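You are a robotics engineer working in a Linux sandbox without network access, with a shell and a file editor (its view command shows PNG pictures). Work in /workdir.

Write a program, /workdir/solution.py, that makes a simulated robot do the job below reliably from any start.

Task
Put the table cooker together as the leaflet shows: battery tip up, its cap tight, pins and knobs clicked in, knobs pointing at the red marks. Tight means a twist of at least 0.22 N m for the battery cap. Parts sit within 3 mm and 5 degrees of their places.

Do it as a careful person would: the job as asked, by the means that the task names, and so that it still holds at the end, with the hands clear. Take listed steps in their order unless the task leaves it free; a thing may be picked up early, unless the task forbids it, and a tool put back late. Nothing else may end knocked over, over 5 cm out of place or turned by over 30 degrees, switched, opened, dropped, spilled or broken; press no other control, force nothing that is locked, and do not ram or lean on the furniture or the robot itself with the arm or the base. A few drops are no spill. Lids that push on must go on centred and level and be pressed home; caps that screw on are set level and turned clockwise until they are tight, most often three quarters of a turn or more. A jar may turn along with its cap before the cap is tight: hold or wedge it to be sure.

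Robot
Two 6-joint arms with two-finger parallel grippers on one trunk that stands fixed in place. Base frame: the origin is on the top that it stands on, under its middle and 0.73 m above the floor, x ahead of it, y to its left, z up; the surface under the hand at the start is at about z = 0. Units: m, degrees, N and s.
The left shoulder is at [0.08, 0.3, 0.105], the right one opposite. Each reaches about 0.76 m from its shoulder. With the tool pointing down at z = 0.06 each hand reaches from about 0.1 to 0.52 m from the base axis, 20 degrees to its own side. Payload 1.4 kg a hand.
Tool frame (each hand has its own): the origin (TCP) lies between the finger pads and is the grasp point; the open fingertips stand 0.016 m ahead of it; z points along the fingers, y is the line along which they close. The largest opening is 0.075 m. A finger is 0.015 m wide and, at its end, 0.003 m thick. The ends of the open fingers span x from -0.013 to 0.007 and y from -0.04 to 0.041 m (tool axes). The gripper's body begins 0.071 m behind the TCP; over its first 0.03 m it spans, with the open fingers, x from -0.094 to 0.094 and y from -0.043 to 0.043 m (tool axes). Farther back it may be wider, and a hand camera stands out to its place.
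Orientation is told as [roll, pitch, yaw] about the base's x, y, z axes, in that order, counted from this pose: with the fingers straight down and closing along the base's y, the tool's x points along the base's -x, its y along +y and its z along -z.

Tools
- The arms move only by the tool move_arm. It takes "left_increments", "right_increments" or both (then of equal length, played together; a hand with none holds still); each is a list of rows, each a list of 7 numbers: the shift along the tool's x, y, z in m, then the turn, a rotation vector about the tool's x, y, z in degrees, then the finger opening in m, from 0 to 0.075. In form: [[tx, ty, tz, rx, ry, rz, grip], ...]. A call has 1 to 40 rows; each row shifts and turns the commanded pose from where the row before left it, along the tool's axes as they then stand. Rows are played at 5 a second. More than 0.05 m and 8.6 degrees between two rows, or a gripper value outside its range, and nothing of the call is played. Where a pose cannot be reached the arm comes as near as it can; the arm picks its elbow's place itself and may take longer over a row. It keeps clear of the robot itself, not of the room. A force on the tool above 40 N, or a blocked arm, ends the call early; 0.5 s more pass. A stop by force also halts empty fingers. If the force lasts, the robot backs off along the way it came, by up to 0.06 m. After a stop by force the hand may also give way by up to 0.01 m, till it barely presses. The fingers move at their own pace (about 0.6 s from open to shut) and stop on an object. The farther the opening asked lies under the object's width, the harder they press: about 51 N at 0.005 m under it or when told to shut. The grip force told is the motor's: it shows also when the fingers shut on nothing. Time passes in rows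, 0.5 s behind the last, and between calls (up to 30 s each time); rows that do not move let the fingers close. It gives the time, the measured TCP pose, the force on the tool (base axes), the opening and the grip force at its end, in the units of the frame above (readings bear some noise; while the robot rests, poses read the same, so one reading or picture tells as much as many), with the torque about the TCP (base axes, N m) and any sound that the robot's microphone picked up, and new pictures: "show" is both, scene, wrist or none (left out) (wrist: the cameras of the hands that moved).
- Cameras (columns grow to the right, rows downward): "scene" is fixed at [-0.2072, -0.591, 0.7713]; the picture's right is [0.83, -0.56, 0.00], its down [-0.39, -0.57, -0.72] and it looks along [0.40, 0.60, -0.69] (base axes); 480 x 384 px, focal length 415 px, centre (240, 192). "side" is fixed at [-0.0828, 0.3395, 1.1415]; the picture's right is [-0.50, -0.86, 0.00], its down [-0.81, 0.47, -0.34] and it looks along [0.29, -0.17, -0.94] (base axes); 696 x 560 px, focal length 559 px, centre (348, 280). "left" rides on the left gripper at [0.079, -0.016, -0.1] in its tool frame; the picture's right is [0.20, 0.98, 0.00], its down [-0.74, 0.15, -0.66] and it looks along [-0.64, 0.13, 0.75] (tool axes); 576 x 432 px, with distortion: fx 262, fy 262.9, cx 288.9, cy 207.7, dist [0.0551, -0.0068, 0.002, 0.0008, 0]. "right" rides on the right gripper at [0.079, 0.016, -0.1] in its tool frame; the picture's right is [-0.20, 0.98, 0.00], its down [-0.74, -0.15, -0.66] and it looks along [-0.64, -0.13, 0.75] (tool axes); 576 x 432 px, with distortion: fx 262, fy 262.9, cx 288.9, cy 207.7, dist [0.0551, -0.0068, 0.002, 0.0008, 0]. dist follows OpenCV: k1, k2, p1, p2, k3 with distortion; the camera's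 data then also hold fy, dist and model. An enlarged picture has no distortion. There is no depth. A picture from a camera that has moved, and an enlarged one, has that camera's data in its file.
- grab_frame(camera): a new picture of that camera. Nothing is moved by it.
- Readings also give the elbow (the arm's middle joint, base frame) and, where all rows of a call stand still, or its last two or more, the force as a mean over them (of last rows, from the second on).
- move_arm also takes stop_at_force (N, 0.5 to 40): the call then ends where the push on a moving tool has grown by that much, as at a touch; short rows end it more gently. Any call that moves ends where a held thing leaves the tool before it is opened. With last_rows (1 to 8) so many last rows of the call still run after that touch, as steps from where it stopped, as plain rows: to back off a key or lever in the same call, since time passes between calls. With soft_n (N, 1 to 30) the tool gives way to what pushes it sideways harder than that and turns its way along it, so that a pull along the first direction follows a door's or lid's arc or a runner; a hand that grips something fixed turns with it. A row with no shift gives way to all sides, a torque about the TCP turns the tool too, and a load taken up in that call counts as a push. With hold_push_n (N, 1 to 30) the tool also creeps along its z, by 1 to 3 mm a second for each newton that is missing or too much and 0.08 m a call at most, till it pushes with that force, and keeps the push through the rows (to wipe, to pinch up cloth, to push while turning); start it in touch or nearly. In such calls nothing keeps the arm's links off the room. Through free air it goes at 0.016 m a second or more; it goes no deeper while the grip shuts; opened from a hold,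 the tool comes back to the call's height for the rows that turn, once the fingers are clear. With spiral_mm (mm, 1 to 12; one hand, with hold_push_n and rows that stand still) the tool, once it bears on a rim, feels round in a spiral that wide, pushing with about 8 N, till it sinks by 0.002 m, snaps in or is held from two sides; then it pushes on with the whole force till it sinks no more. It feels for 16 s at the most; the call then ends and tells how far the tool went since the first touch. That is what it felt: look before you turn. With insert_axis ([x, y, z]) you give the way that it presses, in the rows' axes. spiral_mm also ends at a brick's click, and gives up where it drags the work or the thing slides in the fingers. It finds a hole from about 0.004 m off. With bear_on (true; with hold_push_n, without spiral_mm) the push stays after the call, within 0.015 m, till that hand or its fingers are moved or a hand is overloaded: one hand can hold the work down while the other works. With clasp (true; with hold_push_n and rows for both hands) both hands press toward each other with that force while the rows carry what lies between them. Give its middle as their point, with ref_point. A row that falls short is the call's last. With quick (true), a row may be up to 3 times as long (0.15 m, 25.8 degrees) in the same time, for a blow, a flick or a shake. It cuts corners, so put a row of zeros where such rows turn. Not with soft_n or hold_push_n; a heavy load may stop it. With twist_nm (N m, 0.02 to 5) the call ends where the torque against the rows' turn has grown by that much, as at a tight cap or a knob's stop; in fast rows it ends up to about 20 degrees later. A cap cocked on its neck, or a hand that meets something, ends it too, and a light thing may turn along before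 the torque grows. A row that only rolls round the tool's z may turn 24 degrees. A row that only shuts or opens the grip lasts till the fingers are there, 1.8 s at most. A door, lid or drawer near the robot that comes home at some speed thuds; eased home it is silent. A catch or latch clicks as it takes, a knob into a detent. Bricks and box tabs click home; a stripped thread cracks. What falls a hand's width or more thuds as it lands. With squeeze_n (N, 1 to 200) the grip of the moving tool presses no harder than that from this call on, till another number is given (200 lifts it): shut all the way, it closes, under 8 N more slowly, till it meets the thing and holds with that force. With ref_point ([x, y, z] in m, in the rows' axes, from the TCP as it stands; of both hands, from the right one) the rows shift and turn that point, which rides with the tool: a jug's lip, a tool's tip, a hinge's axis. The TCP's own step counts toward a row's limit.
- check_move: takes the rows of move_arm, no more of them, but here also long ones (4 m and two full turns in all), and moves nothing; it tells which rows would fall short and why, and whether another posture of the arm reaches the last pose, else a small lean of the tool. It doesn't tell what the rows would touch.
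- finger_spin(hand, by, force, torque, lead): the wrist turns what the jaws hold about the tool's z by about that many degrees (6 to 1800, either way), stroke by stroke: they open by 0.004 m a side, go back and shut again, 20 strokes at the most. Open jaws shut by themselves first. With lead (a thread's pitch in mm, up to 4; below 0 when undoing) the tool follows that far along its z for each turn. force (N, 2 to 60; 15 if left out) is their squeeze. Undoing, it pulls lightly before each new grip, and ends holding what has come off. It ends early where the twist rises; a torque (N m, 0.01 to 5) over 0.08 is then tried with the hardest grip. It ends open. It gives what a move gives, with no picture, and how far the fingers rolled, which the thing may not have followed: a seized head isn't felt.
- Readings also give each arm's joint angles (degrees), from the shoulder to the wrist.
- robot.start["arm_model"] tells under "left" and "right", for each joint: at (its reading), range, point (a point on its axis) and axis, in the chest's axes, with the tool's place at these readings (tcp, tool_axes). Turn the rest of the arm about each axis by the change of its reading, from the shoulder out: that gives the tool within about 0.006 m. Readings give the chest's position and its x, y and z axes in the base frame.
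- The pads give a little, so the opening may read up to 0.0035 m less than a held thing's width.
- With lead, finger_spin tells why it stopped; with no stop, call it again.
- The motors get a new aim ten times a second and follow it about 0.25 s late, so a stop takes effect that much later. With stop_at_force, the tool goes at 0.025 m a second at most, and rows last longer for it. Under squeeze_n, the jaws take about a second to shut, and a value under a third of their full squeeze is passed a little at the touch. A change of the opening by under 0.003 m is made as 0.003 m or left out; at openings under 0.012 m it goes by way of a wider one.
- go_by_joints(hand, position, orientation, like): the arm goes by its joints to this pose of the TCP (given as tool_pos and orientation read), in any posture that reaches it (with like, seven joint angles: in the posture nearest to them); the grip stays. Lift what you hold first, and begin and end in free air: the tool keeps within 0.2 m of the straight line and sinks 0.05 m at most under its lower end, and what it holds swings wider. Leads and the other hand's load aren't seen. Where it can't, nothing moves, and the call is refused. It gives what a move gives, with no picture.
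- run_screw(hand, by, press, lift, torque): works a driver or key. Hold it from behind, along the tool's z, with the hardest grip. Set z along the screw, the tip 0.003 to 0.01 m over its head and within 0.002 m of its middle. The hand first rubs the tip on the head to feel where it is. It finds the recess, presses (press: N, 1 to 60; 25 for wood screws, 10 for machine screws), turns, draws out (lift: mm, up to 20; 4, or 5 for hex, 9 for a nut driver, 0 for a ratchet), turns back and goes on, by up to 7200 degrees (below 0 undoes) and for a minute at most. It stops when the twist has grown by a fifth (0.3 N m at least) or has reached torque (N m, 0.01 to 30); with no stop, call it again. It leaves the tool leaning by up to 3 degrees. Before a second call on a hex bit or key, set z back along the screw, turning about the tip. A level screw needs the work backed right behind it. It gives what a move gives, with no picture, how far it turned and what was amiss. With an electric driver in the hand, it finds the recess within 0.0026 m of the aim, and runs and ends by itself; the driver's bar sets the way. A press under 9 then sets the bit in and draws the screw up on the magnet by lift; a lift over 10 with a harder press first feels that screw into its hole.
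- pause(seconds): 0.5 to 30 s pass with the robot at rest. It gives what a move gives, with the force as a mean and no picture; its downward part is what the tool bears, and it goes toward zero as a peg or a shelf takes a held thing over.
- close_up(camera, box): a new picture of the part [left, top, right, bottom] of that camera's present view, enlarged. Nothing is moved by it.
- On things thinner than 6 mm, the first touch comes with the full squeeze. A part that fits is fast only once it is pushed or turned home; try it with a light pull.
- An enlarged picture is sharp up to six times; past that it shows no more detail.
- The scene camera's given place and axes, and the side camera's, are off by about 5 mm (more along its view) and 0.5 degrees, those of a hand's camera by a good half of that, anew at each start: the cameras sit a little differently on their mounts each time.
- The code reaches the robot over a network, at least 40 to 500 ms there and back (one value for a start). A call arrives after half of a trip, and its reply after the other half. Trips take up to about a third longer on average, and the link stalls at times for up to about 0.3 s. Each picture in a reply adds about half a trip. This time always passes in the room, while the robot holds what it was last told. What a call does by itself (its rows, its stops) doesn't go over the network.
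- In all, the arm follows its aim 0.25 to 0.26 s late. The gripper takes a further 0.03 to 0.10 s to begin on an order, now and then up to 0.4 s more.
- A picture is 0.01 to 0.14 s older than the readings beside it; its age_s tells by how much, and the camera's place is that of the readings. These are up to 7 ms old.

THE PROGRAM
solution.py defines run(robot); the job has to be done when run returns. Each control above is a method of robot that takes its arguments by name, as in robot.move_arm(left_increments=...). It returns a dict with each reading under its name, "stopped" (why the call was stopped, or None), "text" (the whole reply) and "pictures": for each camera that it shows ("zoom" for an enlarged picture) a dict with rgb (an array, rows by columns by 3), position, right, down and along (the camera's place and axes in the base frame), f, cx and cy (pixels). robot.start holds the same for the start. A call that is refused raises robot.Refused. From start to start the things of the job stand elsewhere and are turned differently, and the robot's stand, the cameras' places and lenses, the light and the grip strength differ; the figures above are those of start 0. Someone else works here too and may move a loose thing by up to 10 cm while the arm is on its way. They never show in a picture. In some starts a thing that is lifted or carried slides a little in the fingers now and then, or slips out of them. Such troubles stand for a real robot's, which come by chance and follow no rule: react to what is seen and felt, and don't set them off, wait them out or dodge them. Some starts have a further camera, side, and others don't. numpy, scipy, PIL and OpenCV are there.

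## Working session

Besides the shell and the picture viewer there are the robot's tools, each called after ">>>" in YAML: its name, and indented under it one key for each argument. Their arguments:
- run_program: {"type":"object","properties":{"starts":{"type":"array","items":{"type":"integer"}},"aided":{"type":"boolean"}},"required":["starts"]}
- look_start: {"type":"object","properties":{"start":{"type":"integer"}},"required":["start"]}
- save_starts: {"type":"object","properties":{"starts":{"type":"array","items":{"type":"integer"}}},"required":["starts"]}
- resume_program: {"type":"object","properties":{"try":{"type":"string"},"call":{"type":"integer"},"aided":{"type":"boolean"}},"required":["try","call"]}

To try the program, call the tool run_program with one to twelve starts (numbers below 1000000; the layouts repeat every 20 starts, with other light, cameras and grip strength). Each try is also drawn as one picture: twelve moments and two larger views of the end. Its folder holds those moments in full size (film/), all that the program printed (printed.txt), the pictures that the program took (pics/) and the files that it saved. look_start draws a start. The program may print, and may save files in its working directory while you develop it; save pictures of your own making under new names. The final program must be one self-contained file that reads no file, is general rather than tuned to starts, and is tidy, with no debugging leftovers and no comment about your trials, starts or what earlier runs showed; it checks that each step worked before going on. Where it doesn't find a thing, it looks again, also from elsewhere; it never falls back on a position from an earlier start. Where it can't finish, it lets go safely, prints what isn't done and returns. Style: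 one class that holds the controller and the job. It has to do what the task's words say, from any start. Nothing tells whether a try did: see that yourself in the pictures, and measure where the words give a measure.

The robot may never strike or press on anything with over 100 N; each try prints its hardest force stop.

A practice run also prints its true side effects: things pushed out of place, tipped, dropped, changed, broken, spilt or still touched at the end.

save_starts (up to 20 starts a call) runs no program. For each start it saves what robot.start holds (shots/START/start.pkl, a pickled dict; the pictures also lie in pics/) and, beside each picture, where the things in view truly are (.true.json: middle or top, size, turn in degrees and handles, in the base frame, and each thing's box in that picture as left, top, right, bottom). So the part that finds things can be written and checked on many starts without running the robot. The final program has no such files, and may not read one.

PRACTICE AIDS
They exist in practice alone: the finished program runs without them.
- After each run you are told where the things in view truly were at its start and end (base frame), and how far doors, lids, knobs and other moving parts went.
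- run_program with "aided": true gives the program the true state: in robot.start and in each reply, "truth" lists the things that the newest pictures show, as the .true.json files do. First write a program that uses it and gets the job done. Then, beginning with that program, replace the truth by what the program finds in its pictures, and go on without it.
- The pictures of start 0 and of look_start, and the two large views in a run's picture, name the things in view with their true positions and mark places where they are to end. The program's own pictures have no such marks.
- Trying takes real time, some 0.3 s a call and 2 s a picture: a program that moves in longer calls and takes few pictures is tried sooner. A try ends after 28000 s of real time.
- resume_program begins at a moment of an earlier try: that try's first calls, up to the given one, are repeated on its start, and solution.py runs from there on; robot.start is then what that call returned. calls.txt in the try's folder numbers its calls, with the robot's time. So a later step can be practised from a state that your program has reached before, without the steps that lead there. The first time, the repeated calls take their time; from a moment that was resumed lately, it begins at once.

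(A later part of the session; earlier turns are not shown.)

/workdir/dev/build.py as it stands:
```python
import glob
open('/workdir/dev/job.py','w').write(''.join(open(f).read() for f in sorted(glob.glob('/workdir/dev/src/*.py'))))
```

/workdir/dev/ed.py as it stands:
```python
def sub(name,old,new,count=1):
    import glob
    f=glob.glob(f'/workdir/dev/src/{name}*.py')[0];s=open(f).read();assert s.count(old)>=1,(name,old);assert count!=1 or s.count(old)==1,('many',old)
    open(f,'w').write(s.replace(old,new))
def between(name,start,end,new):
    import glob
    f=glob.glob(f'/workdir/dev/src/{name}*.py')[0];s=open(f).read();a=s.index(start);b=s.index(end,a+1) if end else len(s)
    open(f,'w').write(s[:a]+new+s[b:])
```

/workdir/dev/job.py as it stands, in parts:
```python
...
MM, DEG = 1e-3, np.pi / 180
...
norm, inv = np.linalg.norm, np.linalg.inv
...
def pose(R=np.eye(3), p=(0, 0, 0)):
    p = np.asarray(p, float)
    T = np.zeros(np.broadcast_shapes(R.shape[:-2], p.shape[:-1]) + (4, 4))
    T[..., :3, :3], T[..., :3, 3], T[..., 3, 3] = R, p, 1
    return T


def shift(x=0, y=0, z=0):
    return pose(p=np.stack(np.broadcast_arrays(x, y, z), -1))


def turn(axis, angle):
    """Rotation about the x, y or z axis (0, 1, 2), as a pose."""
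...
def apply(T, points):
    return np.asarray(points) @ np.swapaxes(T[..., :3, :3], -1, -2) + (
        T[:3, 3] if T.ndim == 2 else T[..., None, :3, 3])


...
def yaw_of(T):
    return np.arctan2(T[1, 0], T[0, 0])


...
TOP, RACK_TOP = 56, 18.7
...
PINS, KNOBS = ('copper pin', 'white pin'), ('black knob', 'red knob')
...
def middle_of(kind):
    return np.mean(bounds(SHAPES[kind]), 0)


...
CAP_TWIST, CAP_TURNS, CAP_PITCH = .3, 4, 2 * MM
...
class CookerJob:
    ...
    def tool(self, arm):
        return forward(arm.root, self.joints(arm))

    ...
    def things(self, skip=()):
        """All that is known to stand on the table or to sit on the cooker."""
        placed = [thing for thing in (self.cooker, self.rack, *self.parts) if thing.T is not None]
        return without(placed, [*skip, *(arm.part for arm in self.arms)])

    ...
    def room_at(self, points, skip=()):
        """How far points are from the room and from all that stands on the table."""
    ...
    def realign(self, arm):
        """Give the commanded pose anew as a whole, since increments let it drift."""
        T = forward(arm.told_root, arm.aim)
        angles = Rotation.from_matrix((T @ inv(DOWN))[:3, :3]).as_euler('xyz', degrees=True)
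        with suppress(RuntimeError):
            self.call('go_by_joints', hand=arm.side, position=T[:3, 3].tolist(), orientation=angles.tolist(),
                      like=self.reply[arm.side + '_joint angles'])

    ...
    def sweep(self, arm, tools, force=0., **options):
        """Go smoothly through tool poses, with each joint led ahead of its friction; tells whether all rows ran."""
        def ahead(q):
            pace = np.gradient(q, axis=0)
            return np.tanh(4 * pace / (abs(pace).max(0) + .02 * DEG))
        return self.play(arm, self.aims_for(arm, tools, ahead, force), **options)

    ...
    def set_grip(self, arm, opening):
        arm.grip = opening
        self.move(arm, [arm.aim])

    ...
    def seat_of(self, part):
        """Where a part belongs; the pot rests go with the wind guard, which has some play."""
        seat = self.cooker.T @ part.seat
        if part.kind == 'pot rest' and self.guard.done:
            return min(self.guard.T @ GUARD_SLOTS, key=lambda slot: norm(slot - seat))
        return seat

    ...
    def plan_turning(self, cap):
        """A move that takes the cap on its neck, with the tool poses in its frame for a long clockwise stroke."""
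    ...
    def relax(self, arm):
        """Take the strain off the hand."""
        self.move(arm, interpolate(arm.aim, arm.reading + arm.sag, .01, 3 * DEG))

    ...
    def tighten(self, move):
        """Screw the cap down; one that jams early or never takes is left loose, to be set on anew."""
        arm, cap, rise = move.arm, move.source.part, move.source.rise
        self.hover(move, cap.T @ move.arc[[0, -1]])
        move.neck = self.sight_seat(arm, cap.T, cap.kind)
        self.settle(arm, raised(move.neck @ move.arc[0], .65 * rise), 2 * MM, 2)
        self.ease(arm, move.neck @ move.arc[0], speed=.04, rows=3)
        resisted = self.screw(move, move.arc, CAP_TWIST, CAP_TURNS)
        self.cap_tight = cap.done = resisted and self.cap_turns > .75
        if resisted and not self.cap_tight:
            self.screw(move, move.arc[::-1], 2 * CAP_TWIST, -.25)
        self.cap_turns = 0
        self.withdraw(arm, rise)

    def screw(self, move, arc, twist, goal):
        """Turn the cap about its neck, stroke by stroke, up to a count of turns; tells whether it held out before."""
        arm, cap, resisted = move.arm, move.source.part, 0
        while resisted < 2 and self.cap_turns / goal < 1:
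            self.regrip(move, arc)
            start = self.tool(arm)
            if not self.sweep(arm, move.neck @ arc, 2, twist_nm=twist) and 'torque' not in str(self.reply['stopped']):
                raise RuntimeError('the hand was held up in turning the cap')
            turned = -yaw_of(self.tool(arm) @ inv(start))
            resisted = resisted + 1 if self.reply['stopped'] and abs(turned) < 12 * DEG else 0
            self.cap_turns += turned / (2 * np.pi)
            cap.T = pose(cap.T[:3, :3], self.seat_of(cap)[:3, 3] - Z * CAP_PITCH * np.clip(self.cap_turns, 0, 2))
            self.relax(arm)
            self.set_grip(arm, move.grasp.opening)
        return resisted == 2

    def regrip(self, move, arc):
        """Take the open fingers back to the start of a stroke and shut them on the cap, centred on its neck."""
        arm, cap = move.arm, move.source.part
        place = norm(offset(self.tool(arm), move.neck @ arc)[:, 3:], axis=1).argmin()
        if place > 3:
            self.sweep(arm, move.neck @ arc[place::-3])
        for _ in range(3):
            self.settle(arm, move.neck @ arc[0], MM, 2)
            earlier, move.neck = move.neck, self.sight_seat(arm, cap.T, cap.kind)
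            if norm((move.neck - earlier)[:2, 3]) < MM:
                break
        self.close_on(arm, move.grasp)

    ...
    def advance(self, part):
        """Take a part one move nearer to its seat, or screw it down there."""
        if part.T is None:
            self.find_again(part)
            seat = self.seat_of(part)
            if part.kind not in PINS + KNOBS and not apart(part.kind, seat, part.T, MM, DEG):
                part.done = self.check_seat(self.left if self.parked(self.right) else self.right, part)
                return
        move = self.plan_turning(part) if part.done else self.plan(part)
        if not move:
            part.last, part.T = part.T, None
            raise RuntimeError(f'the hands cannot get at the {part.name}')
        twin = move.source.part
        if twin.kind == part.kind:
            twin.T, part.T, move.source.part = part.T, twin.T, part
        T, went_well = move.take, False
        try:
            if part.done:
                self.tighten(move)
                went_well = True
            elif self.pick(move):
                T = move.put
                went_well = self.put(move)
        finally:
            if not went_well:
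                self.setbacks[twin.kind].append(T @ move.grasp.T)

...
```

```bash
cd /workdir/dev; grep -n "def laid_down" -A32 src/3_shapes.py; grep -n "CAP_" src/*.py | head -20; grep -n "def room_at" -A22 src/*.py; grep -n "def crowding" -A40 src/9a_plan.py; grep -n "def plan_turning" -A60 src/9a_plan.py; cat dev_run.py
```

```text
203:def laid_down(kind, T):
204-    """A measured pose, set right by the table, the rack or the cooker's top if the part lies on it."""
205-    low, middle = apply(T, SKINS[kind][:, :3])[:, 2].min(), apply(T, middle_of(kind))
206-    level = (0 if low < .012 else RACK_TOP if low < .04 else TOP) * MM
207-    up = T[:3, 1] * np.sign(T[2, 1]) if kind == 'pot rest' else T[:3, 2]
208-    if level and abs(low - level) > 3 * MM or kind not in PINS and up[2] < np.cos(5 * DEG):
209-        return on_table(kind, T) if kind in ROUND_GRIPS and not level else T
210-    if kind == 'pot rest':
211-        return shift(*middle[:2], level + 3 * MM) @ swing(up, Z) @ pose(T[:3, :3]) @ pose(p=-middle_of(kind))
212-    if kind not in PINS:
213-        return upright(T, level)
214-    heading, slope = np.arctan2(T[1, 2], T[0, 2]), -np.arcsin(T[2, 2])
215-    if abs(slope) < 8 * DEG:
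216-        middle[2], slope = level + 5.5 * MM, 0
217-    return pose(p=middle) @ turn(2, heading) @ turn(1, np.pi / 2 + slope) @ pose(p=-middle_of(kind))
218-
219-
220-# The main colour and the width of each kind of loose part.
221-LOOKS = {kind: (SHAPES[kind][1 if kind in PINS else 0].colour, np.ptp(bounds(SHAPES[kind]), axis=0)[0])
222-         for kind, *_ in STEPS if kind != 'pot rest'}
223-
224-# For each kind: at what heights over its seat it starts to engage and counts as in (mm), and its first push home (N).
225-FITS = {'drip pan': (15, 4.5, 0), 'copper pin': (9, 10.5, 23), 'white pin': (9, 10.5, 23), 'burner head': (26, 4, 0),
226-        'flame ring': (4, 2.5, 0), 'crown': (10, 4, 0), 'ring cover': (5, 3, 0), 'crown cover': (6, 3, 0),
227-        'wind guard': (17, 4.5, 0), 'pot rest': (16, 5, 0), 'battery': (52.5, 16, 0), 'cap': (2, 3.5, 0),
228-        'collar': (5, 2.5, 0), 'black knob': (13.5, 9, 28), 'red knob': (13.5, 9, 28)}
229-CAP_TWIST, CAP_TURNS, CAP_PITCH = .3, 4, 2 * MM
230-# Where a part that is held up is tried next: toward the camera, and across that way.
231-PROBES = np.array([(sign * x, sign * y, 0) for x, y in ((1.6, 0), (.8, 1.4), (-.8, 1.4), (3.2, 0), (2.4, 1.4),
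232-                                                        (-2.4, 1.4)) for sign in (1, -1)] + [(0, 0, 0)]) * MM
233-
234-
235-def clear_height(kind):
src/3_shapes.py:229:CAP_TWIST, CAP_TURNS, CAP_PITCH = .3, 4, 2 * MM
src/9b_handle.py:327:        resisted = self.screw(move, move.arc, CAP_TWIST, CAP_TURNS)
src/9b_handle.py:330:            self.screw(move, move.arc[::-1], 2 * CAP_TWIST, -.25)
src/9b_handle.py:345:            cap.T = pose(cap.T[:3, :3], self.seat_of(cap)[:3, 3] - Z * CAP_PITCH * np.clip(self.cap_turns, 0, 2))
src/6_class.py:193:    def room_at(self, points, skip=()):
src/6_class.py-194-        """How far points are from the room and from all that stands on the table."""
src/6_class.py-195-        gap = np.minimum(distance(self.room.solids, apply(inv(self.room.T), points)), distance(BASE_PLATES, points))
src/6_class.py-196-        for thing in self.things(skip):
src/6_class.py-197-            span = corners(SHAPES[thing.kind], thing.T)
src/6_class.py-198-            away = box_distance(span.min(0), span.max(0), points)
src/6_class.py-199-            near = away < np.minimum(gap, .08)
src/6_class.py-200-            if near.any():
src/6_class.py-201-                away[near] = distance(SHAPES[thing.kind], apply(inv(thing.T), points[near]))
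src/6_class.py-202-            gap = np.minimum(gap, away)
src/6_class.py-203-        if self.clutter is not None:
src/6_class.py-204-            gap = np.minimum(gap, np.hypot(on_chart(self.clutter, points), np.maximum(points[:, 2] - .1, 0)))
src/6_class.py-205-        return gap
src/6_class.py-206-
src/6_class.py-207-    def load(self, arm):
src/6_class.py-208-        return place_balls(arm.hold, SKINS[arm.part.kind]) if arm.part else None
src/6_class.py-209-
src/6_class.py-210-    # ------------------------------------------------------------ moving
src/6_class.py-211-
src/6_class.py-212-    def rows(self, arm, aims):
src/6_class.py-213-        """The increments that take the commanded pose through joint postures."""
src/6_class.py-214-        poses = forward(arm.told_root, np.vstack([arm.aim, aims]))
src/6_class.py-215-        steps = offset(poses[:-1], poses[1:])
62:    def crowding(self, arm, tools, opening, part):
63-        """For rows of tool poses, a cost for how near hand and arm come to anything but the part."""
64-        other, fingers = self.other(arm), 2 * len(FINGER_BALLS)
65-        reading, other.reading = other.reading, other.park - other.zero
66-        gap, height = self.gaps(arm, inverse(arm.root, tools.reshape(-1, 4, 4))[0], opening, skip=[part])
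67-        other.reading = reading
68-        tips, rest, low, high = [values.reshape(len(tools), -1).min(1) for values in (
69-            gap[:, :fingers], gap[:, fingers:], height[:, :fingers], height[:, fingers:])]
70-        rest = np.minimum(rest, high)
71-        cost = (np.maximum(1 - tips / .008, 0) ** 2 * 2 + np.maximum(1 - rest / .025, 0) ** 2 * 3
72-                + np.maximum(.5 - low / MM, 0) ** 2)
73-        return np.where(np.minimum.reduce([tips, rest - 2 * MM, low + 1.5 * MM]) > -self.daring, cost, np.inf)
74-
75-    def seat_of(self, part):
76-        """Where a part belongs; the pot rests go with the wind guard, which has some play."""
77-        seat = self.cooker.T @ part.seat
78-        if part.kind == 'pot rest' and self.guard.done:
79-            return min(self.guard.T @ GUARD_SLOTS, key=lambda slot: norm(slot - seat))
80-        return seat
81-
82-    def stages(self, part, grasps=None):
83-        """Free places to put a part down on its way; for a pot rest, slots of the rack and the guard."""
84-        if part.kind != 'pot rest':
85-            return self.spots(part, grasps)
86-        slots = [*(self.rack.T @ RACK_SLOTS), *(self.guard.T @ GUARD_SLOTS if self.guard.done else ())]
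87-        return [self.site(part, T @ R, 'seat', grasps) for T in slots
88-                for R in HALF_TURNS if all(norm((T - thing.T)[:3, 3]) > .015 for thing in self.things())]
89-
90-    def spots(self, part, grasps=None, leaning=False):
91-        """Free places to lay a part down, or to let it go at a lean."""
92-        spots = grid((.06, .56), (-.38, .7), .02, 5 * MM).reshape(-1, 3)
93-        poses = leaning_poses(part.kind) if leaning else lying_poses(part.kind)
94-        radius = max(apply(poses[0], SKINS[part.kind][:, :3])[:, :2].max(), .035 if leaning else .02)
95-        robot = np.vstack([POLE, *(np.r_[arm.root[:2, 3], 0, .17] for arm in self.arms)])
96-        room = np.minimum(self.room_at(spots, [part]), ball_gap(np.c_[spots, 0 * spots[:, 0]], robot)) - radius
97-        poses = poses[abs(poses[:, 2, 2]) < .1] if part.kind in PINS else poses
98-        places = [shift(x, y) @ poses[self.random.integers(len(poses))]
99-                  for x, y, _ in self.random.choice(spots[room > .018], 600 if leaning else 300)]
100-        if part.kind in PINS:
101-            places += [self.cooker.T @ shift(x * MM, y * MM, TOP * MM) @ T for x, y in LEDGES for T in poses]
102-        return [self.site(part, T, 'stage', grasps) for T in places]
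232:    def plan_turning(self, cap):
233-        """A move that takes the cap on its neck, with the tool poses in its frame for a long clockwise stroke."""
234-        site, options, self.daring = self.site(cap, cap.T, 'source'), [], 0
235-        for a, g in np.ndindex(site.costs.shape[:2]):
236-            while self.check_site(site, a, g, every=True):
237-                pass
238-            for steps in range(1, 16):
239-                costs = site.costs[a, g][np.arange(36)[:, None] - np.arange(steps + 1)].max(1) + 40 / steps
240-                options.append((costs.min(), a, g, costs.argmin(), steps))
241-        cost, a, g, first, steps = min(options)
242-        if cost == np.inf:
243-            raise RuntimeError('the hands have no room to turn the cap')
244-        arc = turn(2, (first - np.linspace(0, steps, 4 * steps + 1)) * 10 * DEG) @ site.grasps[g].T
245-        return Record(arm=self.arms[a], grasp=site.grasps[g], source=site, take=site.poses[first], arc=arc)
246-
from debug import *
import glob,json
class Quit(Exception): pass
class D(Debug):
    FITS=False
    TRACE=('fit_part','pick','put','approach','sight_part','sight_seat','insert','feed','coax','press','tighten','check_seat','set_down','search','recover','advance','touch_up','clear_hands','search_round','look_at','screw')
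    def solve_calibration(s,seen):
        r=super().solve_calibration(seen);s.log('CAL',P(s.cooker.T),'rms',np.sqrt((r*r).mean()).round(2),'max',abs(r).max().round(1))
    def match(s,view,kind,guesses,*a,**k):
        f=super().match(view,kind,guesses,*a,**k);who=sys._getframe(1).f_code.co_name
        if who=='sight_seated': s.log(f'SEATED {kind} v{view.n} score {f.score:.2f}',(offset(guesses[0],f.T)*UN).round(1))
        elif s.clutter is not None: s.log(f'match {kind} v{view.n} merit {f.merit:.2f} score {f.score:.2f}')
        return f
    def match_fallen(s,view,kind,*a):
        t=time.process_time();f=super().match_fallen(view,kind,*a);s.log(f'match fallen {kind} v{view.n} merit {f.merit:.2f} score {f.score:.2f}',P(f.T),f'cpu {time.process_time()-t:.0f}');return f
    def traced(s,name,f):
        return super().traced(name,f) if name not in('pick','put','approach','tighten','screw') else (lambda *m:super(D,s).traced(name,lambda:f(*m))())
    def plan(s,part,*a):
        t=time.process_time();m=super().plan(part,*a)
        if not m: return None
        s.log('PLAN',m.source.part.name,s.daring or '', f"{m.arm.side} final={m.final} c{m.cost:.1f} t{np.arccos(-m.grasp.T[2,2])/DEG*np.sign(-m.grasp.T[2,0]):.0f} {P(m.take)} -> {P(m.put)}",f'cpu {time.process_time()-t:.0f}');return m
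    DROP=()
    def fit_part(s,part):
        s.to_drop=part.kind in s.DROP;super().fit_part(part)
    def move(s,arm,aims,**k):
        if arm.part and getattr(s,'to_drop',0) and sys._getframe(1).f_code.co_name=='make_way':
            s.to_drop=False;n=int(min(len(aims)-4,36)*np.random.default_rng().uniform(.1,.9))+1;aims=np.array(aims[:n+4]);R=s.rows(arm,aims)
            for r in R[n:]: r[6]=float(min(arm.grasp.release+.004,OPEN))
            s.call('move_arm',**{arm.side+'_increments':R});arm.aim=aims[-1];s.log('PLAN dropped it',P(s.tool(arm)@arm.hold));s.set_grip(arm,0);raise RuntimeError('dropped on purpose')
        super().move(arm,aims,**k)
    def topple(s,p,lean):
        import job
        keep=job.lean_cost,job.leaning_poses
        for goal in (90,180)[:lean//90]:
            h,sp=np.radians(list(product(range(0,360,15),range(0,360,30) if p.kind in KNOBS else [0]))).T
            job.lean_cost=lambda k,T:abs(np.arccos(np.clip(T[2,2],-1,1))/DEG-goal)/3
            job.leaning_poses=lambda k:on_table(k,np.vstack([turn(2,h)@turn(1,(goal-d)*DEG)@turn(2,sp)@pose(p=-middle_of(k)) for d in (0,15)]))
            s.daring=2.5*MM;so=s.site(p,p.T,'source',righting_grasps(p.kind));m=s.relay(so,s.spots(p,so.grasps,True));job.lean_cost,job.leaning_poses=keep
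            s.log('PLAN topple',p.name,m and f'{m.arm.side} c{m.cost:.1f} {P(m.put)}')
            try: m and s.pick(m) and s.put(m)
            except RuntimeError as e: s.log('PLAN topple failed',e);s.recover()
            if p.T is None and goal<lean: s.find_again(p)
    def let_go(s,arm):
        s.placed=arm.part;super().let_go(arm)
    def put(s,move):
        r=super().put(move);p=s.placed
        if p.done and p.kind in KNOBS+PINS:
            with suppress(RuntimeError): s.sight_seated(move.arm,p)
        return r
    def hemmed_in(s,*a):
        n=s.n;r=super().hemmed_in(*a)
        if s.n>n: s.log('PLAN hemmed',s.n-n,r)
        return r
    def plan_held(s,*a):
        m=super().plan_held(*a);s.log('PLAN held',f'final={m.final} c{m.cost:.1f} {P(m.put)}');return m
    def plan_turning(s,*a):
        m=super().plan_turning(*a);s.log('PLAN turn',f'{m.arm.side} stroke {len(m.arc)//4*10} t{np.arccos(-m.grasp.T[2,2])/DEG*np.sign(-m.grasp.T[2,0]):.0f}');return m
    def sweep(s,arm,tools,*a,**k):
        T=s.tool(arm);r=super().sweep(arm,tools,*a,**k)
        if k: s.log('STROKE',r,f'turned {-yaw_of(s.tool(arm)@inv(T))/DEG:.1f}','T',s.reply[arm.side+'_torque'],'F',s.reply[arm.side+'_contact_force'],'q',arm.reading/DEG)
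        return r
    def realign(s,arm):
        q=arm.reading;super().realign(arm);d=abs(arm.reading-q).max()/DEG
        if d>1.5: s.log('REALIGN',(arm.reading-q)/DEG)
    def settle(s,arm,target,*a):
        n=s.n;e=super().settle(arm,target,*a);s.log(f'settle x{s.n-n}',(e*UN).round(1),'sag',arm.sag/DEG);return e
    def lower(s,arm,place,h,**k):
        r=super().lower(arm,place,h,**k);s.log(f'lower {h*1e3:.1f} -> {r*1e3:.1f}',(offset(place,s.tool(arm)@arm.hold)*UN).round(1),'F',s.reply[arm.side+'_contact_force']);return r
    def sight_load(s,arm):
        h=arm.hold;r=super().sight_load(arm);G=inv(arm.grasp.T)
        s.log('load change',(offset(h,arm.hold)*UN).round(1),'vs plan (tool)',((arm.hold-G)[:3,3]*1e3).round(1),'opening',round(s.opening(arm)*1e3,1));return r
    def set_grip(s,arm,o):
        super().set_grip(arm,o);s.log('grip',round(o*1e3,1),round(s.opening(arm)*1e3,1),s.reply[arm.side+'_gripper_force'])
    def relax(s,arm):
        if sys._getframe(1).f_code.co_name=='press': s.log('pressed F',s.reply[arm.side+'_contact_force'],'lead',(arm.aim-arm.reading)/DEG)
        super().relax(arm)
    def call(s,control,**k):
        if time.time()-s.t0>s.limit: raise Quit('real time limit')
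        try: r=CookerJob.call(s,control,**k)
        except RuntimeError as e: s.log('STOPPED refused',e);raise
        s.n+=1
        if r.get('stopped'): s.log('STOPPED',r['stopped'])
        extra={a:b for a,b in r.items() if not a.startswith(('left_','right_','chest','pictures','text','truth','clock','stopped','left j','right j','taken','stops so','head pan')) and 'times;' not in a}
        if extra and control!='check_move': s.log('EXTRA',extra)
        if control=='move_arm' and 'out of reach' in r['text']: s.log('OORTEXT',r['text'][:600].replace('\n',' '))
        if control=='check_move' and 'short' in r['text']: s.log('CHECKMOVE',r['text'][:250].replace('\n',' '))
        return r
def run(robot):
    cfg=json.load(open('/workdir/dev/cfg.json'));start=int(os.getcwd().split('start')[1].split('_')[0]);cfg={**cfg,**cfg.get(str(start),{})};D.limit=cfg.get('limit',1e9);D.DROP=cfg.get('drop',())
    if cfg.get('from'):
        j=load(glob.glob(f'/workdir/runs/{cfg["from"][0]}*start{start}')[0]+f'/ck_{cfg["from"][1]}.pkl',D,robot);j.reply=dict(j.reply,**robot.start);j.__dict__.setdefault('cap_turns',0)
    else: j=D(robot)
    try:
        if not cfg.get('from'): j.prepare();j.survey();j.checkpoint('survey')
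        for p in j.things(): j.log('FOUND',short(p))
        for e in cfg.get('exp',[]):
            import exper;getattr(exper,e)(j)
        for i in cfg.get('only',range(19)):
            try:
                if str(i) in cfg.get('topple',{}): j.topple(j.parts[i],cfg['topple'][str(i)])
                D.DROP=[j.parts[i].kind]*(i in cfg.get('drop',()))
                if not j.finished(j.parts[i]): j.fit_part(j.parts[i]);j.checkpoint(f'{i:02d}')
            except (RuntimeError,LookupError) as e:
                print(e)
                if not cfg.get('go_on'): break
            except Quit: raise
            except Exception: j.log(traceback.format_exc());print(traceback.format_exc()[-200:]);break
        j.clear_hands()
    except Exception: j.log(traceback.format_exc());print(traceback.format_exc()[-200:])
    print('not done:',[i for i,p in enumerate(j.parts) if not j.finished(p) and i in cfg.get('only',range(19))],f'real {time.time()-j.t0:.0f}');j.flush()
```

```bash
cd /workdir/runs; for s in 182 181 184; do echo == $s; grep -E "STROKE|PLAN turn|STOPPED" 027_start$s/log.txt | cut -c1-190 | tail -16; done
```

```text
== 182
 772   PLAN turn left stroke 150 t0
 785     STROKE True turned 150.4 T [-0.01, 0.61, 0.07] F [7.3, -2.8, 6.6] q [-21.33  14.85  96.05  64.89   0.61  68.68]
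 794     STROKE True turned 149.8 T [-0.02, 0.82, 0.07] F [9.8, -2.9, 3.9] q [-21.21  14.96  96.5   64.38   0.73  68.5 ]
 805     STOPPED stopped in row 4 (left hand): the torque grew by the amount asked; the commanded pose is now the measured one
 805     STROKE False turned 2.5 T [-0.19, -0.53, -0.11] F [1.4, 1.4, 1.5] q [ -7.61  15.64  95.33  65.04   0.19 -65.17]
 813     STROKE True turned 149.0 T [-0.23, 0.24, 0.08] F [7.2, -1.2, 3.9] q [-21.39  15.74  95.89  64.87   0.04  66.97]
 822     STROKE True turned 149.4 T [-0.17, 0.11, 0.12] F [6.9, -1.8, 3.7] q [-21.4   15.62  96.11  64.53   0.37  67.04]
 832     STOPPED stopped in row 9 (left hand): the torque grew by the amount asked; the commanded pose is now the measured one
 832     STROKE False turned 18.4 T [-0.22, -0.28, -0.07] F [1.2, 0.2, 0.3] q [ -8.64  17.96  93.36  64.88   0.39 -50.9 ]
 839     STOPPED stopped in row 5 (left hand): the torque grew by the amount asked; the commanded pose is now the measured one
 839     STROKE False turned 4.6 T [-0.43, -0.65, -0.13] F [2.0, 1.5, 1.9] q [ -7.67  16.26  95.54  64.31   0.09 -62.82]
 845     STOPPED stopped in row 4 (left hand): the torque grew by the amount asked; the commanded pose is now the measured one
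 845     STROKE False turned 2.8 T [0.01, 0.02, -0.11] F [1.9, 0.7, 0.9] q [ -7.51  15.53  96.36  64.06   0.26 -66.07]
== 181
 758   PLAN turn left stroke 150 t10
 773     STROKE True turned 149.0 T [0.17, 0.7, 0.09] F [-2.9, 2.7, -0.1] q [-36.79  10.39 101.07  65.8   11.78  69.79]
 781     STROKE True turned 149.1 T [0.22, 0.51, 0.11] F [-3.2, 3.1, -0.2] q [-36.89  10.49 101.27  65.67  11.21  69.6 ]
 790     STROKE True turned 149.2 T [0.32, 0.71, 0.09] F [-1.4, 0.1, 0.4] q [-36.81  10.37 101.46  65.29  11.84  69.74]
 799     STROKE True turned 149.1 T [0.36, 0.55, 0.1] F [-2.8, 2.0, 0.4] q [-36.84  10.47 101.68  65.2   11.28  69.84]
 808     STOPPED stopped in row 19 (left hand): the torque grew by the amount asked; the commanded pose is now the measured one
 808     STROKE False turned 140.5 T [0.09, -0.04, -0.05] F [-0.6, 0.9, 0.3] q [-36.99  10.49 101.78  63.49  10.8   61.06]
 816     STOPPED stopped in row 5 (left hand): the torque grew by the amount asked; the commanded pose is now the measured one
 816     STROKE False turned 2.2 T [0.09, 0.11, -0.17] F [0.3, -0.3, -0.9] q [-32.93  10.66 101.44  64.47  -8.57 -72.41]
 822     STOPPED stopped in row 4 (left hand): the torque grew by the amount asked; the commanded pose is now the measured one
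 822     STROKE False turned 1.4 T [-0.34, -0.35, -0.13] F [-0.2, 0.7, 1.3] q [-32.97  10.6  101.78  64.57  -8.5  -74.59]
== 184
 709   PLAN turn left stroke 150 t10
 723     STROKE True turned 149.1 T [-0.08, 0.41, 0.11] F [-6.9, 2.4, 0.1] q [-13.73  23.37  84.93  69.32   9.61  67.99]
 732     STROKE True turned 148.9 T [0.0, -0.02, 0.13] F [-6.0, 2.5, 0.3] q [-13.85  23.23  85.22  68.92   9.3   67.62]
 741     STROKE True turned 149.1 T [0.05, -0.01, 0.13] F [-3.8, 1.1, 0.4] q [-13.89  23.31  85.37  68.73   9.43  67.6 ]
 750     STROKE True turned 149.1 T [-0.01, 0.63, 0.11] F [-5.4, 1.8, -0.2] q [-13.81  23.35  85.86  68.39   9.29  67.8 ]
 759     STOPPED stopped in row 21 (left hand): the torque grew by the amount asked; the commanded pose is now the measured one
 759     STROKE False turned 143.9 T [0.04, 0.44, -0.08] F [0.9, 0.0, 0.4] q [-13.65  23.24  86.27  67.08   8.82  62.77]
 767     STOPPED stopped in row 4 (left hand): the torque grew by the amount asked; the commanded pose is now the measured one
 767     STROKE False turned 1.4 T [0.27, 0.43, -0.14] F [1.7, 0.1, 0.7] q [-10.63  23.71  85.12  70.49 -10.23 -76.13]
 773     STOPPED stopped in row 4 (left hand): the torque grew by the amount asked; the commanded pose is now the measured one
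 773     STROKE False turned 1.0 T [0.27, 0.5, -0.01] F [1.7, -1.1, 0.1] q [-10.58  23.36  85.74  69.95 -10.25 -76.92]
```

```bash
cd /workdir/dev; sed -n 1,61p src/9a_plan.py; sed -n 103,231p src/9a_plan.py; grep -n "def apply" -A6 src/1_base.py
```

```text
    # ------------------------------------------------------------ planning

    def site(self, part, T, role, grasps=None):
        """A place where a part is picked up ('source'), put down ('stage') or put in ('seat')."""
        low = apply(T, SKINS[part.kind][:, :3])[:, 2].min()
        rise = clear_height(part.kind) + .025 - 2.5 * self.daring if role == 'seat' or low > 2 * MM else .04
        poses, grasps = symmetries(part.kind, T), grasps or GRASPS[part.kind]
        if role == 'stage' and len(poses) > 4:
            poses = poses[::2]
        tools = np.array([shift(z=grasp.drop * (role == 'seat')) @ poses @ grasp.T for grasp in grasps])
        costs, usable = np.full((2, *tools.shape[:2]), np.inf), tools[..., 2, 2] < -.4
        for arm, cost in zip(self.arms, costs):
            U = tools[usable]
            there, *above = self.postures(arm, np.array([U, shift(z=rise) @ U, raised(U, rise)]))[1]
            room = np.minimum(there + self.daring / (3 * MM) * DEG, np.min(above, 0) + self.daring / (2 * MM) * DEG)
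            sight = (U @ arm.mount)[:, :3, 3] - apply(T, middle_of(part.kind))
            steepness = np.arcsin(sight[:, 2] / norm(sight, axis=1))
            cost[usable] = (np.where(room < 2.5 * DEG, np.inf, np.maximum(1.6 - room / (10 * DEG), 0) ** 2)
                            + np.maximum(2 - steepness / (22 * DEG), 0) ** 2 * (2 if role == 'seat' else .5)
                            + 4 * (1 + U[:, 2, 2]) ** 2)
        costs += np.array([grasp.cost for grasp in grasps])[:, None] / 2
        costs += lean_cost(part.kind, T) if role == 'stage' and part.kind in ROUND_GRIPS else 0
        blame = sum(np.exp(-(((tools - tool) / [.65, .65, .65, .04]) ** 2).sum((2, 3)))
                    for tool in self.setbacks[part.kind])
        costs += np.where(blame > 3.5, np.inf, 4 * blame)
        return Record(part=part, T=T, role=role, rise=rise, poses=poses, grasps=grasps, tools=tools, costs=costs,
                      checked=np.zeros(costs.shape, bool))

    def check_site(self, site, a, g, every=False):
        """Add the cost of near misses to the best unchecked ways for one arm and grasp; tells if any was due."""
        arm, costs, checked, push = self.arms[a], site.costs[a, g], site.checked[a, g], FITS[site.part.kind][2]
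        if checked[costs.argmin()] and not every or costs[~checked].min(initial=np.inf) == np.inf:
            return False
        due = [k for k in np.argsort(costs) if not checked[k] and costs[k] < np.inf][:6]
        tools = raised(site.tools[g, due][:, None], np.array([0, .3, .65, 1]) * site.rise)
        opening = site.grasps[g].opening if site.role == 'source' else site.grasps[g].release
        costs[due] += self.crowding(arm, tools, opening, site.part)
        if site.role == 'source':
            room = finger_room(site.part.kind, site.T, tools[:, 0], opening)
            costs[due] += np.where(room > 0, np.maximum(3 - 2 * room / MM, 0), np.inf)
        if site.role != 'seat':
            costs[due] += self.blindness(arm, tools[:, 0], site.part)
        elif push:
            costs[due] += self.strain(arm, tools[:, 0], push + 3)
        checked[due] = True
        return True

    def blindness(self, arm, tools, part):
        """For tool poses, a cost for other things between the camera and the finger tips."""
        line = apply(tools, np.linspace(.008 * Z, arm.mount[:3, 3], 30)[2:18])
        gap = self.room_at(line.reshape(-1, 3), [part]).reshape(len(tools), -1).min(1)
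        return 1.5 * np.clip(1 - gap / (4 * MM), 0, 2.5) ** 2

    def strain(self, arm, tools, push):
        """For tool poses, a cost for how far the aim of a push lies past the joints' ends or inside the arm."""
        q = inverse(arm.root, tools)[0]
        aims = q - arm.zero + push * push_lead(arm.root, q, np.zeros(3))
        beyond = np.maximum(aims - JOINT_MAX, JOINT_MIN - aims).max(1)
        inside_arm = -own_gap(aims)
        return np.maximum(beyond / (3 * DEG), 0) ** 2 + np.maximum(inside_arm / (5 * MM), 0) ** 2


    def best_move(self, source, target, limit=np.inf):
        """The cheapest arm and grasp for a move between two sites, checked as far as needed."""
        while True:
            costs = source.costs.min(2) + target.costs.min(2)
            a, g = np.unravel_index(costs.argmin(), costs.shape)
            if costs[a, g] >= limit:
                return None
            if not (self.check_site(source, a, g) or self.check_site(target, a, g)):
                take, put = [site.poses[site.costs[a, g].argmin()] for site in (source, target)]
                return Record(cost=costs[a, g], arm=self.arms[a], grasp=source.grasps[g], source=source,
                              target=target, take=take, put=put, final=False)

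    def relay(self, source, stages, seat=None, limit=np.inf):
        """A good move to one of the stages, counting the move from there on to the seat if one is given."""
        ends = [source, seat] if seat else [source]
        for site in ends:
            for a, g in np.ndindex(site.costs.shape[:2]):
                while self.check_site(site, a, g):
                    pass
        hopes = [sum((end.costs.min(2) + stage.costs.min(2)).min() for end in ends) for stage in stages]
        best = None
        for k in np.argsort(hopes):
            if hopes[k] + len(ends) >= limit:
                break
            onward = self.best_move(stages[k], seat, limit) if seat else Record(cost=0)
            move = onward and self.best_move(source, stages[k], limit - onward.cost)
            if move:
                best, limit = move, move.cost + onward.cost
        return best

    def plan(self, part):
        """The next move toward a part's seat; only if there is no other, one that may graze something."""
        for self.daring in np.array([0, 2.5, 5]) * MM:
            move = self.next_move(part)
            if move:
                return move
        return None

    def next_move(self, part):
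        """A move of a part, or of its twin that is hardest to reach: to its seat, or to where that is easier."""
        if toppled(part.kind, part.T):
            return self.set_upright(part)
        place = self.seat_of(part)
        twins = [twin for twin in self.parts if twin.kind == part.kind and not twin.done and twin.T is not None]
        twins.sort(key=lambda twin: (norm((twin.T - place)[:2, 3]) > .025, twin.T[2, 2] > .99,
                                     -norm((twin.T - self.left.root)[:2, 3])))
        sources = filter(self.can_use, (self.site(twin, twin.T, 'source') for twin in twins))
        source = next(sources, None)
        if source is None:
            return self.clear_way(twins[0])
        seat = self.site(source.part, place, 'seat')
        direct = self.best_move(source, seat)
        if direct:
            direct.final = True
            if direct.cost < DETOUR + 2:
                return direct
        if part.kind == 'pot rest':
            moves = filter(None, (self.shuffle(site, place) for site in [source, *sources]))
            return (source.T[2, 2] < .99 and (direct or self.stand_up(source))
                    or min(moves, key=lambda move: move.cost, default=None))
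        stages = self.stages(source.part)
        return (self.relay(source, stages, seat, direct.cost - DETOUR if direct else np.inf) or direct
                or self.can_use(seat) and self.relay(source, stages))

    def shuffle(self, source, place):
        """The first of the moves that take a pot rest from slot to slot into a seat, with the cost of them all."""
        ends = [self.site(source.part, place, 'seat'), source, *self.stages(source.part)]
        starts = [self.site(source.part, end.T, 'source') for end in ends]
        moves = [[self.best_move(start, end) for start in starts] for end in ends]
        costs = np.array([[move.cost + DETOUR if move else 0 for move in row] for row in moves])
        totals, onward = dijkstra(costs, indices=0, return_predecessors=True)
        if onward[1] < 0:
            return None
        return Record(**{**vars(moves[onward[1]][1]), 'cost': totals[1] - DETOUR, 'final': onward[1] == 0})

    def stand_up(self, source):
        """A move that stands a fallen pot rest in a slot, or lays it where that can be done."""
        slots, spots = self.stages(source.part), self.spots(source.part)
        detours = filter(None, (self.relay(source, spots, slot) for slot in slots))
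        return self.relay(source, slots) or next(detours, None)

    def set_upright(self, part):
        """A move that puts a toppled round part back on its foot, or lays it where that can be done."""
        source = self.site(part, part.T, 'source', righting_grasps(part.kind))
        spots = self.spots(part, source.grasps, leaning=True)
        lying = [spot for spot in spots if spot.T[2, 2] < .1]
        standing = merged(without(spots, lying))
        return self.best_move(source, standing) or self.relay(source, lying, standing) or self.relay(source, lying)

    def choose_seat(self, part):
        """Give a pot rest the free seat that is hardest to fill, while the other slots can still help."""
        def hardship(rest):
            return getattr(self.plan(rest), 'cost', np.inf) + 4 * self.daring / MM

        rests = [rest for rest in self.parts if rest.kind == part.kind and not rest.done]
        if len(rests) > 1 and all(rest.T is not None for rest in rests):
            hardest = max(rests, key=hardship)
            part.seat, hardest.seat = hardest.seat, part.seat

    def can_use(self, site):
        return self.best_move(site, site) is not None

    def clear_way(self, part):
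        """A move that takes away a loose part which keeps the hand from another one."""
        loose = [other for other in without(self.things(), [part, self.cooker, self.rack]) if not other.done]
        for other in sorted(loose, key=lambda other: norm((other.T - part.T)[:2, 3]))[:4]:
            T, other.T = other.T, None
            helps, other.T = self.can_use(self.site(part, part.T, 'source')), T
            stages = [stage for stage in self.stages(other) if norm((stage.T - part.T)[:2, 3]) > .18] if helps else []
            move = stages and self.relay(self.site(other, T, 'source'), stages)
            if move:
                return move
        return None

    def plan_held(self, arm, to_seat):
        """A move for the part in the hand as it really sits there: to its seat, or else to any free place."""
        part, grasps = arm.part, [Record(**{**vars(arm.grasp), 'T': inv(arm.hold)})]
        costs = np.array([[[0 if holder is arm else np.inf]] for holder in self.arms])
        hand = Record(part=part, grasps=grasps, poses=[None], costs=costs, checked=costs >= 0)
        move = to_seat and self.best_move(hand, self.site(part, self.seat_of(part), 'seat', grasps))
        if move:
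            move.final = True
        move = (move or self.relay(hand, self.stages(part, grasps))
                or self.relay(hand, self.spots(part, grasps, leaning=part.kind in ROUND_GRIPS)))
        if not move:
            raise RuntimeError(f'there is no place to put the {part.name} down')
        return move

47:def apply(T, points):
48-    return np.asarray(points) @ np.swapaxes(T[..., :3, :3], -1, -2) + (
49-        T[:3, 3] if T.ndim == 2 else T[..., None, :3, 3])
50-
51-
52-def nudge(T, step):
53-    """T moved by a shift and a rotation vector in its own axes."""
```

```bash
cd /workdir/dev; python - <<'EOF'
from ed import *
sub('3',"""    level = (0 if low < .012 else RACK_TOP if low < .04 else TOP) * MM""",
"""    level = (0 if low < (.009 if kind in PINS else .012) else RACK_TOP if low < .04 else TOP) * MM""")
between('9b','    def screw(self','    def regrip(self','''    def screw(self, move, arc, twist, goal):
        """Turn the cap about its neck, stroke by stroke, up to a count of turns; tells whether it held out before.

        The joints' friction can stop a stroke too, so short, slow and harder strokes put each stop to the proof.
        """
        arm, cap, stops = move.arm, move.source.part, 0
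        proof = turn(2, yaw_of(arc[:9][-1] @ inv(arc[0])) * np.linspace(0, 1, 28)) @ arc[0]
        while stops < 3 and self.cap_turns / goal < 1:
            self.regrip(move, arc)
            start = self.tool(arm)
            stroke, limit = (proof, twist + .18) if stops else (arc, twist)
            ran = self.sweep(arm, move.neck @ stroke, 2, twist_nm=limit)
            if not ran and 'torque' not in str(self.reply['stopped']):
                raise RuntimeError('the hand was held up in turning the cap')
            turned = -yaw_of(self.tool(arm) @ inv(start))
            stops = 0 if ran else stops + 1 if abs(turned) < 8 * DEG else 1
            self.cap_turns += turned / (2 * np.pi)
            cap.T = pose(cap.T[:3, :3], self.seat_of(cap)[:3, 3] - Z * CAP_PITCH * np.clip(self.cap_turns, 0, 2))
            self.relax(arm)
            self.set_grip(arm, move.grasp.opening)
        return stops == 3

''')
sub('9b',"""        arm, cap = move.arm, move.source.part
        place = norm(""","""        arm, cap = move.arm, move.source.part
        self.realign(arm)
        place = norm(""")
sub('9b',"""        if resisted and not self.cap_tight:
            self.screw(""","""        print(f'The cap is {"" if self.cap_tight else "not "}tight after {self.cap_turns:.2f} turns.')
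        if resisted and not self.cap_tight:
            self.screw(""")
sub('9b',"""        move = self.plan_turning(part) if part.done else self.plan(part)
""","""        self.prop_pins()
        move = self.plan_turning(part) if part.done else self.plan(part)
""")
sub('9a',"""    def plan(self, part):
""","""    def prop_pins(self):
        \"\"\"A loose pin that seems to be sunk into another thing lies on top of it.\"\"\"
        lifts = shift(z=np.arange(24) * MM)
        for pin in self.things():
            if pin.kind in PINS and not pin.done:
                room = self.room_at(apply(pin.T, middle_of(pin.kind)) + lifts[:, :3, 3], [pin])
                pin.T = pin.T if room[0] > 2 * MM else lifts[np.argmax(room > 5 * MM)] @ pin.T

    def plan(self, part):
""")
sub('9a',"""        return np.maximum(beyond / (3 * DEG), 0) ** 2 + np.maximum(inside_arm / (5 * MM), 0) ** 2


""","""        return np.maximum(beyond / (3 * DEG), 0) ** 2 + np.maximum(inside_arm / (5 * MM), 0) ** 2

""")
EOF
python build.py; python lint.py; cat ed.py; sed -n 1,200p mc.py; grep -n "def load" -A14 debug.py; grep -n "leaflet" src/*.py
```

```text
2680 lines
def sub(name,old,new,count=1):
    import glob
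    f=glob.glob(f'/workdir/dev/src/{name}*.py')[0];s=open(f).read();assert s.count(old)>=1,(name,old);assert count!=1 or s.count(old)==1,('many',old)
    open(f,'w').write(s.replace(old,new))
def between(name,start,end,new):
    import glob
    f=glob.glob(f'/workdir/dev/src/{name}*.py')[0];s=open(f).read();a=s.index(start);b=s.index(end,a+1) if end else len(s)
    open(f,'w').write(s[:a]+new+s[b:])
import sys,os,glob;sys.path.insert(0,'/workdir/dev');os.chdir('/tmp')
from pl import *
"""mc.py 'indices' samples [layouts]: plan with random joint zeros"""
only,n=eval(sys.argv[1]),int(sys.argv[2]);layouts=eval(sys.argv[3]) if len(sys.argv)>3 else range(20)
S={}
for d in sorted(glob.glob('/workdir/runs/0[1-9]*')):
    if d[-12:-9]>='016' or d[-13:-10]>='016':
        try: j=state(d);S[int(d.split('start')[1])%20]=d
        except Exception: pass
rng=np.random.default_rng(5)
for L in layouts:
  if L not in S: print(L,'no survey');continue
  out=[];moves=[]
  for k in range(n):
    j=state(S[L])
    for a in j.arms:
        a.zero=rng.normal(size=6)*np.repeat([.6,2.5],3)*DEG;a.reading=a.park-a.zero
        a.root=pose(p=-(forward(a.told_root,a.home+a.zero)-forward(a.told_root,a.home))[:3,3])@a.told_root
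    c=0
    for i,p in enumerate(j.parts):
        o=f'{i}:';bad=False
        if p.kind=='pot rest' and i in only: j.choose_seat(p)
        for s in range(6*(i in only)):
            if not (m:=j.plan(p)): o+=' NONE';bad=True;break
            if j.daring: o+=f' D{j.daring*1e3:.0f}'
            w=m.source.part;c+=1
            if w.kind==p.kind: w.T,p.T=p.T,w.T;w=p
            else: o+=' clear'
            w.T=m.target.T;o+=' '+show(m)
            if m.final: break
        else: bad=i in only
        p.T=j.seat_of(p);p.done=True
        if i==14 and i in only:
            try: m=j.plan_turning(p)
            except RuntimeError: o+=' NOTURN';bad=True
        if bad or 'D5' in o: out.append(f'[{k} q3 {j.left.zero[3]/DEG:.1f}] '+o)
    moves.append(c)
  print(L,moves,' | '.join(out),flush=True)
84:def load(path,cls=Debug,robot=None): return cls(robot,pickle.load(open(path,'rb')))
85-def chart_image(j,f=2):
86-    w=j.chart[...,0]+1e-9;im=np.stack([j.chart[...,1]/w*255,j.chart[...,1]/w*255,255*(w>1e-6)],-1);C=CELLS.reshape(-1,3)+.004*Z
87-    for S,T,c in [(j.room.screens,j.room.T,(255,0,0))]+[(SHAPES[t.kind],t.T,(0,200,0)) for t in j.things()]:
88-        m=(distance(S,apply(inv(T),C))<.003).reshape(w.shape);im[m]=.4*im[m]+.6*np.array(c)
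89-    if j.clutter is not None: im[j.clutter<0]=(255,0,255)
90-    return cv2.resize(im[::-1,::-1].astype(np.uint8),None,fx=f,fy=f,interpolation=0)
91-def snap(run,n,cls=Debug):
92-    import glob
93-    st,v=pickle.load(open(glob.glob(f'/workdir/runs/{run}')[0]+f'/snap/{n:04d}.pkl','rb'));j=cls(None,st);fatten(v);j.picture=lambda arm,points=None:v;return j,v
src/1_base.py:1:"""Put the table cooker together as its leaflet shows.
src/3_shapes.py:83:# The leaflet's steps: each part with its seat on the cooker (x, y, z in mm, and its turn in degrees).
src/6_class.py:17:def leaflet_shape(foot, ys):
src/6_class.py:18:    """A leaflet and its stand, from the x of its foot and the y of its sides."""
src/6_class.py:35:def find_leaflets(paper, corner, cooker):
src/6_class.py:36:    """The leaflet behind the cooker, and whatever hides the front wall's foot at the table's far end."""
src/6_class.py:46:    return [leaflet_shape(foot, (side, side + LEAFLET_WIDTH)), leaflet_shape(foot, (-2, far))]
src/6_class.py:96:        self.room = Record(T=shift(.6, .54), solids=WALLS + [leaflet_shape(-.21, (-2, 0))], screens=[])
src/8_search.py:32:        """Find the walls and the leaflets in the chart."""
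src/8_search.py:37:            self.room.T, self.room.screens = corner, WALLS + find_leaflets(paper, corner, self.cooker.T)Traceback (most recent call last):
  File "<stdin>", line 50, in <module>
  File "/workdir/dev/ed.py", line 3, in sub
    f=glob.glob(f'/workdir/dev/src/{name}*.py')[0];s=open(f).read();assert s.count(old)>=1,(name,old);assert count!=1 or s.count(old)==1,('many',old)
                                                                           ^^^^^^^^^^^^^^^
AssertionError: ('9a', '        return np.maximum(beyond / (3 * DEG), 0) ** 2 + np.maximum(inside_arm / (5 * MM), 0) ** 2\n\n\n')
```

```bash
cd /workdir/dev; sed -n 28,75p src/8_search.py; grep -n "screens\|room.solids" src/*.py; cat pl.py | head -30
```

```text
            interest = interest * np.exp(-3 * sharpness * cv2.erode(wood.astype(np.uint8), np.ones((3, 3))))
        return interest

    def measure_room(self):
        """Find the walls and the leaflets in the chart."""
        weight = self.chart[..., 0] + 1e-9
        corner = find_corner(self.chart[..., 2] / weight, weight > 1e-4)
        if corner is not None:
            paper = np.where(weight > 1e-4, 1 - self.chart[..., 1] / weight, .8)
            self.room.T, self.room.screens = corner, WALLS + find_leaflets(paper, corner, self.cooker.T)

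    def measure_clutter(self):
        """For each cell, the distance to what stands on the table and is no part of the job."""
        self.redraw_chart()
        self.measure_room()
        self.room.solids = self.room.screens or self.room.solids
        weight, wood, _ = np.moveaxis(self.chart, -1, 0)
        strange, cells = (weight > .01) & (wood < .15 * weight), CELLS.reshape(-1, 3)
        for solids, T in [(self.room.solids, self.room.T)] + [(SHAPES[t.kind], t.T) for t in self.things()]:
            strange &= (distance(solids, apply(inv(T), cells)) > .022).reshape(strange.shape)
        # Beyond the outermost part, whatever was not seen to be bare may hold another job's things.
        outermost = min(corners(SHAPES[thing.kind], thing.T)[:, 1].min() for thing in self.things())
        strange |= ((CELLS[..., 1] < outermost - .025) & (wood < .6 * weight + 1e-4)
                    & (norm((CELLS - self.right.root[:3, 3])[..., :2], axis=2) > .17))
        strange &= CELLS[..., 0] > self.room.T[0, 3] - TABLE_DEPTH
        strange = cv2.morphologyEx(strange.astype(np.uint8), cv2.MORPH_OPEN, np.ones((4, 4)))
        self.clutter = (np.minimum(cv2.distanceTransform(1 - strange, cv2.DIST_L2, 5), 99) - 1) * 5 * MM

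    def missing(self):
        return [part for part in self.parts if part.T is None]

    def survey(self):
        """Find the walls, the rack, all parts and what else stands about."""
        interest = self.redraw_chart()
        self.measure_room()
        self.search(interest + .02, self.parts, 36)
        self.measure_clutter()
        self.wide_views, self.headroom = [], HEADROOM

    def search(self, interest, wanted, count):
        """Go through so many views, the most promising first, until the wanted parts are found."""
        arm, self.examined = self.left if self.parked(self.right) else self.right, []
        for _ in range(count):
            if self.room.screens and all(part.T is not None for part in wanted):
                return
            x, y, _ = np.moveaxis(CELLS @ self.room.T[:3, :3] - self.room.T[:3, 3] @ self.room.T[:3, :3], -1, 0)
            worth = interest / (1 + (norm(CELLS - self.cooker.T[:3, 3], axis=2) / .6) ** 8)
            worth *= (x < 0) & (y < 0) & (x > -TABLE_DEPTH) if self.room.screens else 1
src/6_class.py:96:        self.room = Record(T=shift(.6, .54), solids=WALLS + [leaflet_shape(-.21, (-2, 0))], screens=[])
src/6_class.py:195:        gap = np.minimum(distance(self.room.solids, apply(inv(self.room.T), points)), distance(BASE_PLATES, points))
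src/7_survey.py:45:            scenery.append((self.room.screens, self.room.T @ shift(y=.008)))
src/8_search.py:7:        free = apply(inv(self.room.T), points)[:, 0] > (-TABLE_DEPTH if self.room.screens else -.74)
src/8_search.py:37:            self.room.T, self.room.screens = corner, WALLS + find_leaflets(paper, corner, self.cooker.T)
src/8_search.py:43:        self.room.solids = self.room.screens or self.room.solids
src/8_search.py:46:        for solids, T in [(self.room.solids, self.room.T)] + [(SHAPES[t.kind], t.T) for t in self.things()]:
src/8_search.py:71:            if self.room.screens and all(part.T is not None for part in wanted):
src/8_search.py:75:            worth *= (x < 0) & (y < 0) & (x > -TABLE_DEPTH) if self.room.screens else 1
src/8_search.py:93:                               + [(self.room.screens, self.room.T)], cells, 9 * Z)][:250]
import sys,os,glob;sys.path.insert(0,'/workdir/dev');os.chdir('/tmp')
from debug import *
def show(m):
    G=m.grasp.T
    return f"{m.arm.side[0]}{'' if m.final else '>top' if m.target.T[2,3]>.05 else '>stage'} c{m.cost:.1f} "+('E' if abs(G[2,1])>.9 else f"t{np.arccos(-G[2,2])/DEG*np.sign(-G[2,0]):.0f}")
def state(d):
    j=load(d+'/ck_survey.pkl')
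    j.daring=0;j.cap_tight=False;j.cooker.seen=[];j.rack.seen=[]
    for p in j.parts: p.last=None
    for a in j.arms: a.barred=[]
    for p,(k,x,y,z,a) in zip(j.parts,STEPS): p.seat=shift(x*MM,y*MM,z*MM)@turn(2,a*DEG);p.T=laid_down(k,p.T) if k in PINS else upright(p.T,0 if k!='pot rest' else .004)
    j.redraw_chart=j.measure_room=lambda:0;j.measure_clutter();j.setbacks={k:[] for k in FITS}
    return j
if __name__=='__main__':
  only=eval(sys.argv[2]) if len(sys.argv)>2 else range(19);quiet=len(sys.argv)>3
  for d in sorted(glob.glob(f'/workdir/runs/{sys.argv[1]}*')):
    if not os.path.exists(d+'/ck_survey.pkl'): continue
    j=state(d);out=[]
    for i,p in enumerate(j.parts):
        o=f'{i}:';t=time.time();worst=0
        if p.kind=='pot rest' and i in only: j.choose_seat(p);o=f'{i}({yaw_of(p.seat)/DEG:.0f}):'
        for _ in range(5*(i in only)):
            if not (m:=j.plan(p)): o+=' NONE';worst=99;break
            if j.daring: o+=f' DARE{j.daring*1e3}';worst=99
            w=m.source.part;worst=max(worst,m.cost)
            if w.kind==p.kind: w.T,p.T=p.T,w.T;w=p
            else: o+=' clear '+w.kind
            w.T=m.target.T;o+=' '+show(m)
            if m.final: break
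        p.T=j.cooker.T@p.seat;p.done=True
```

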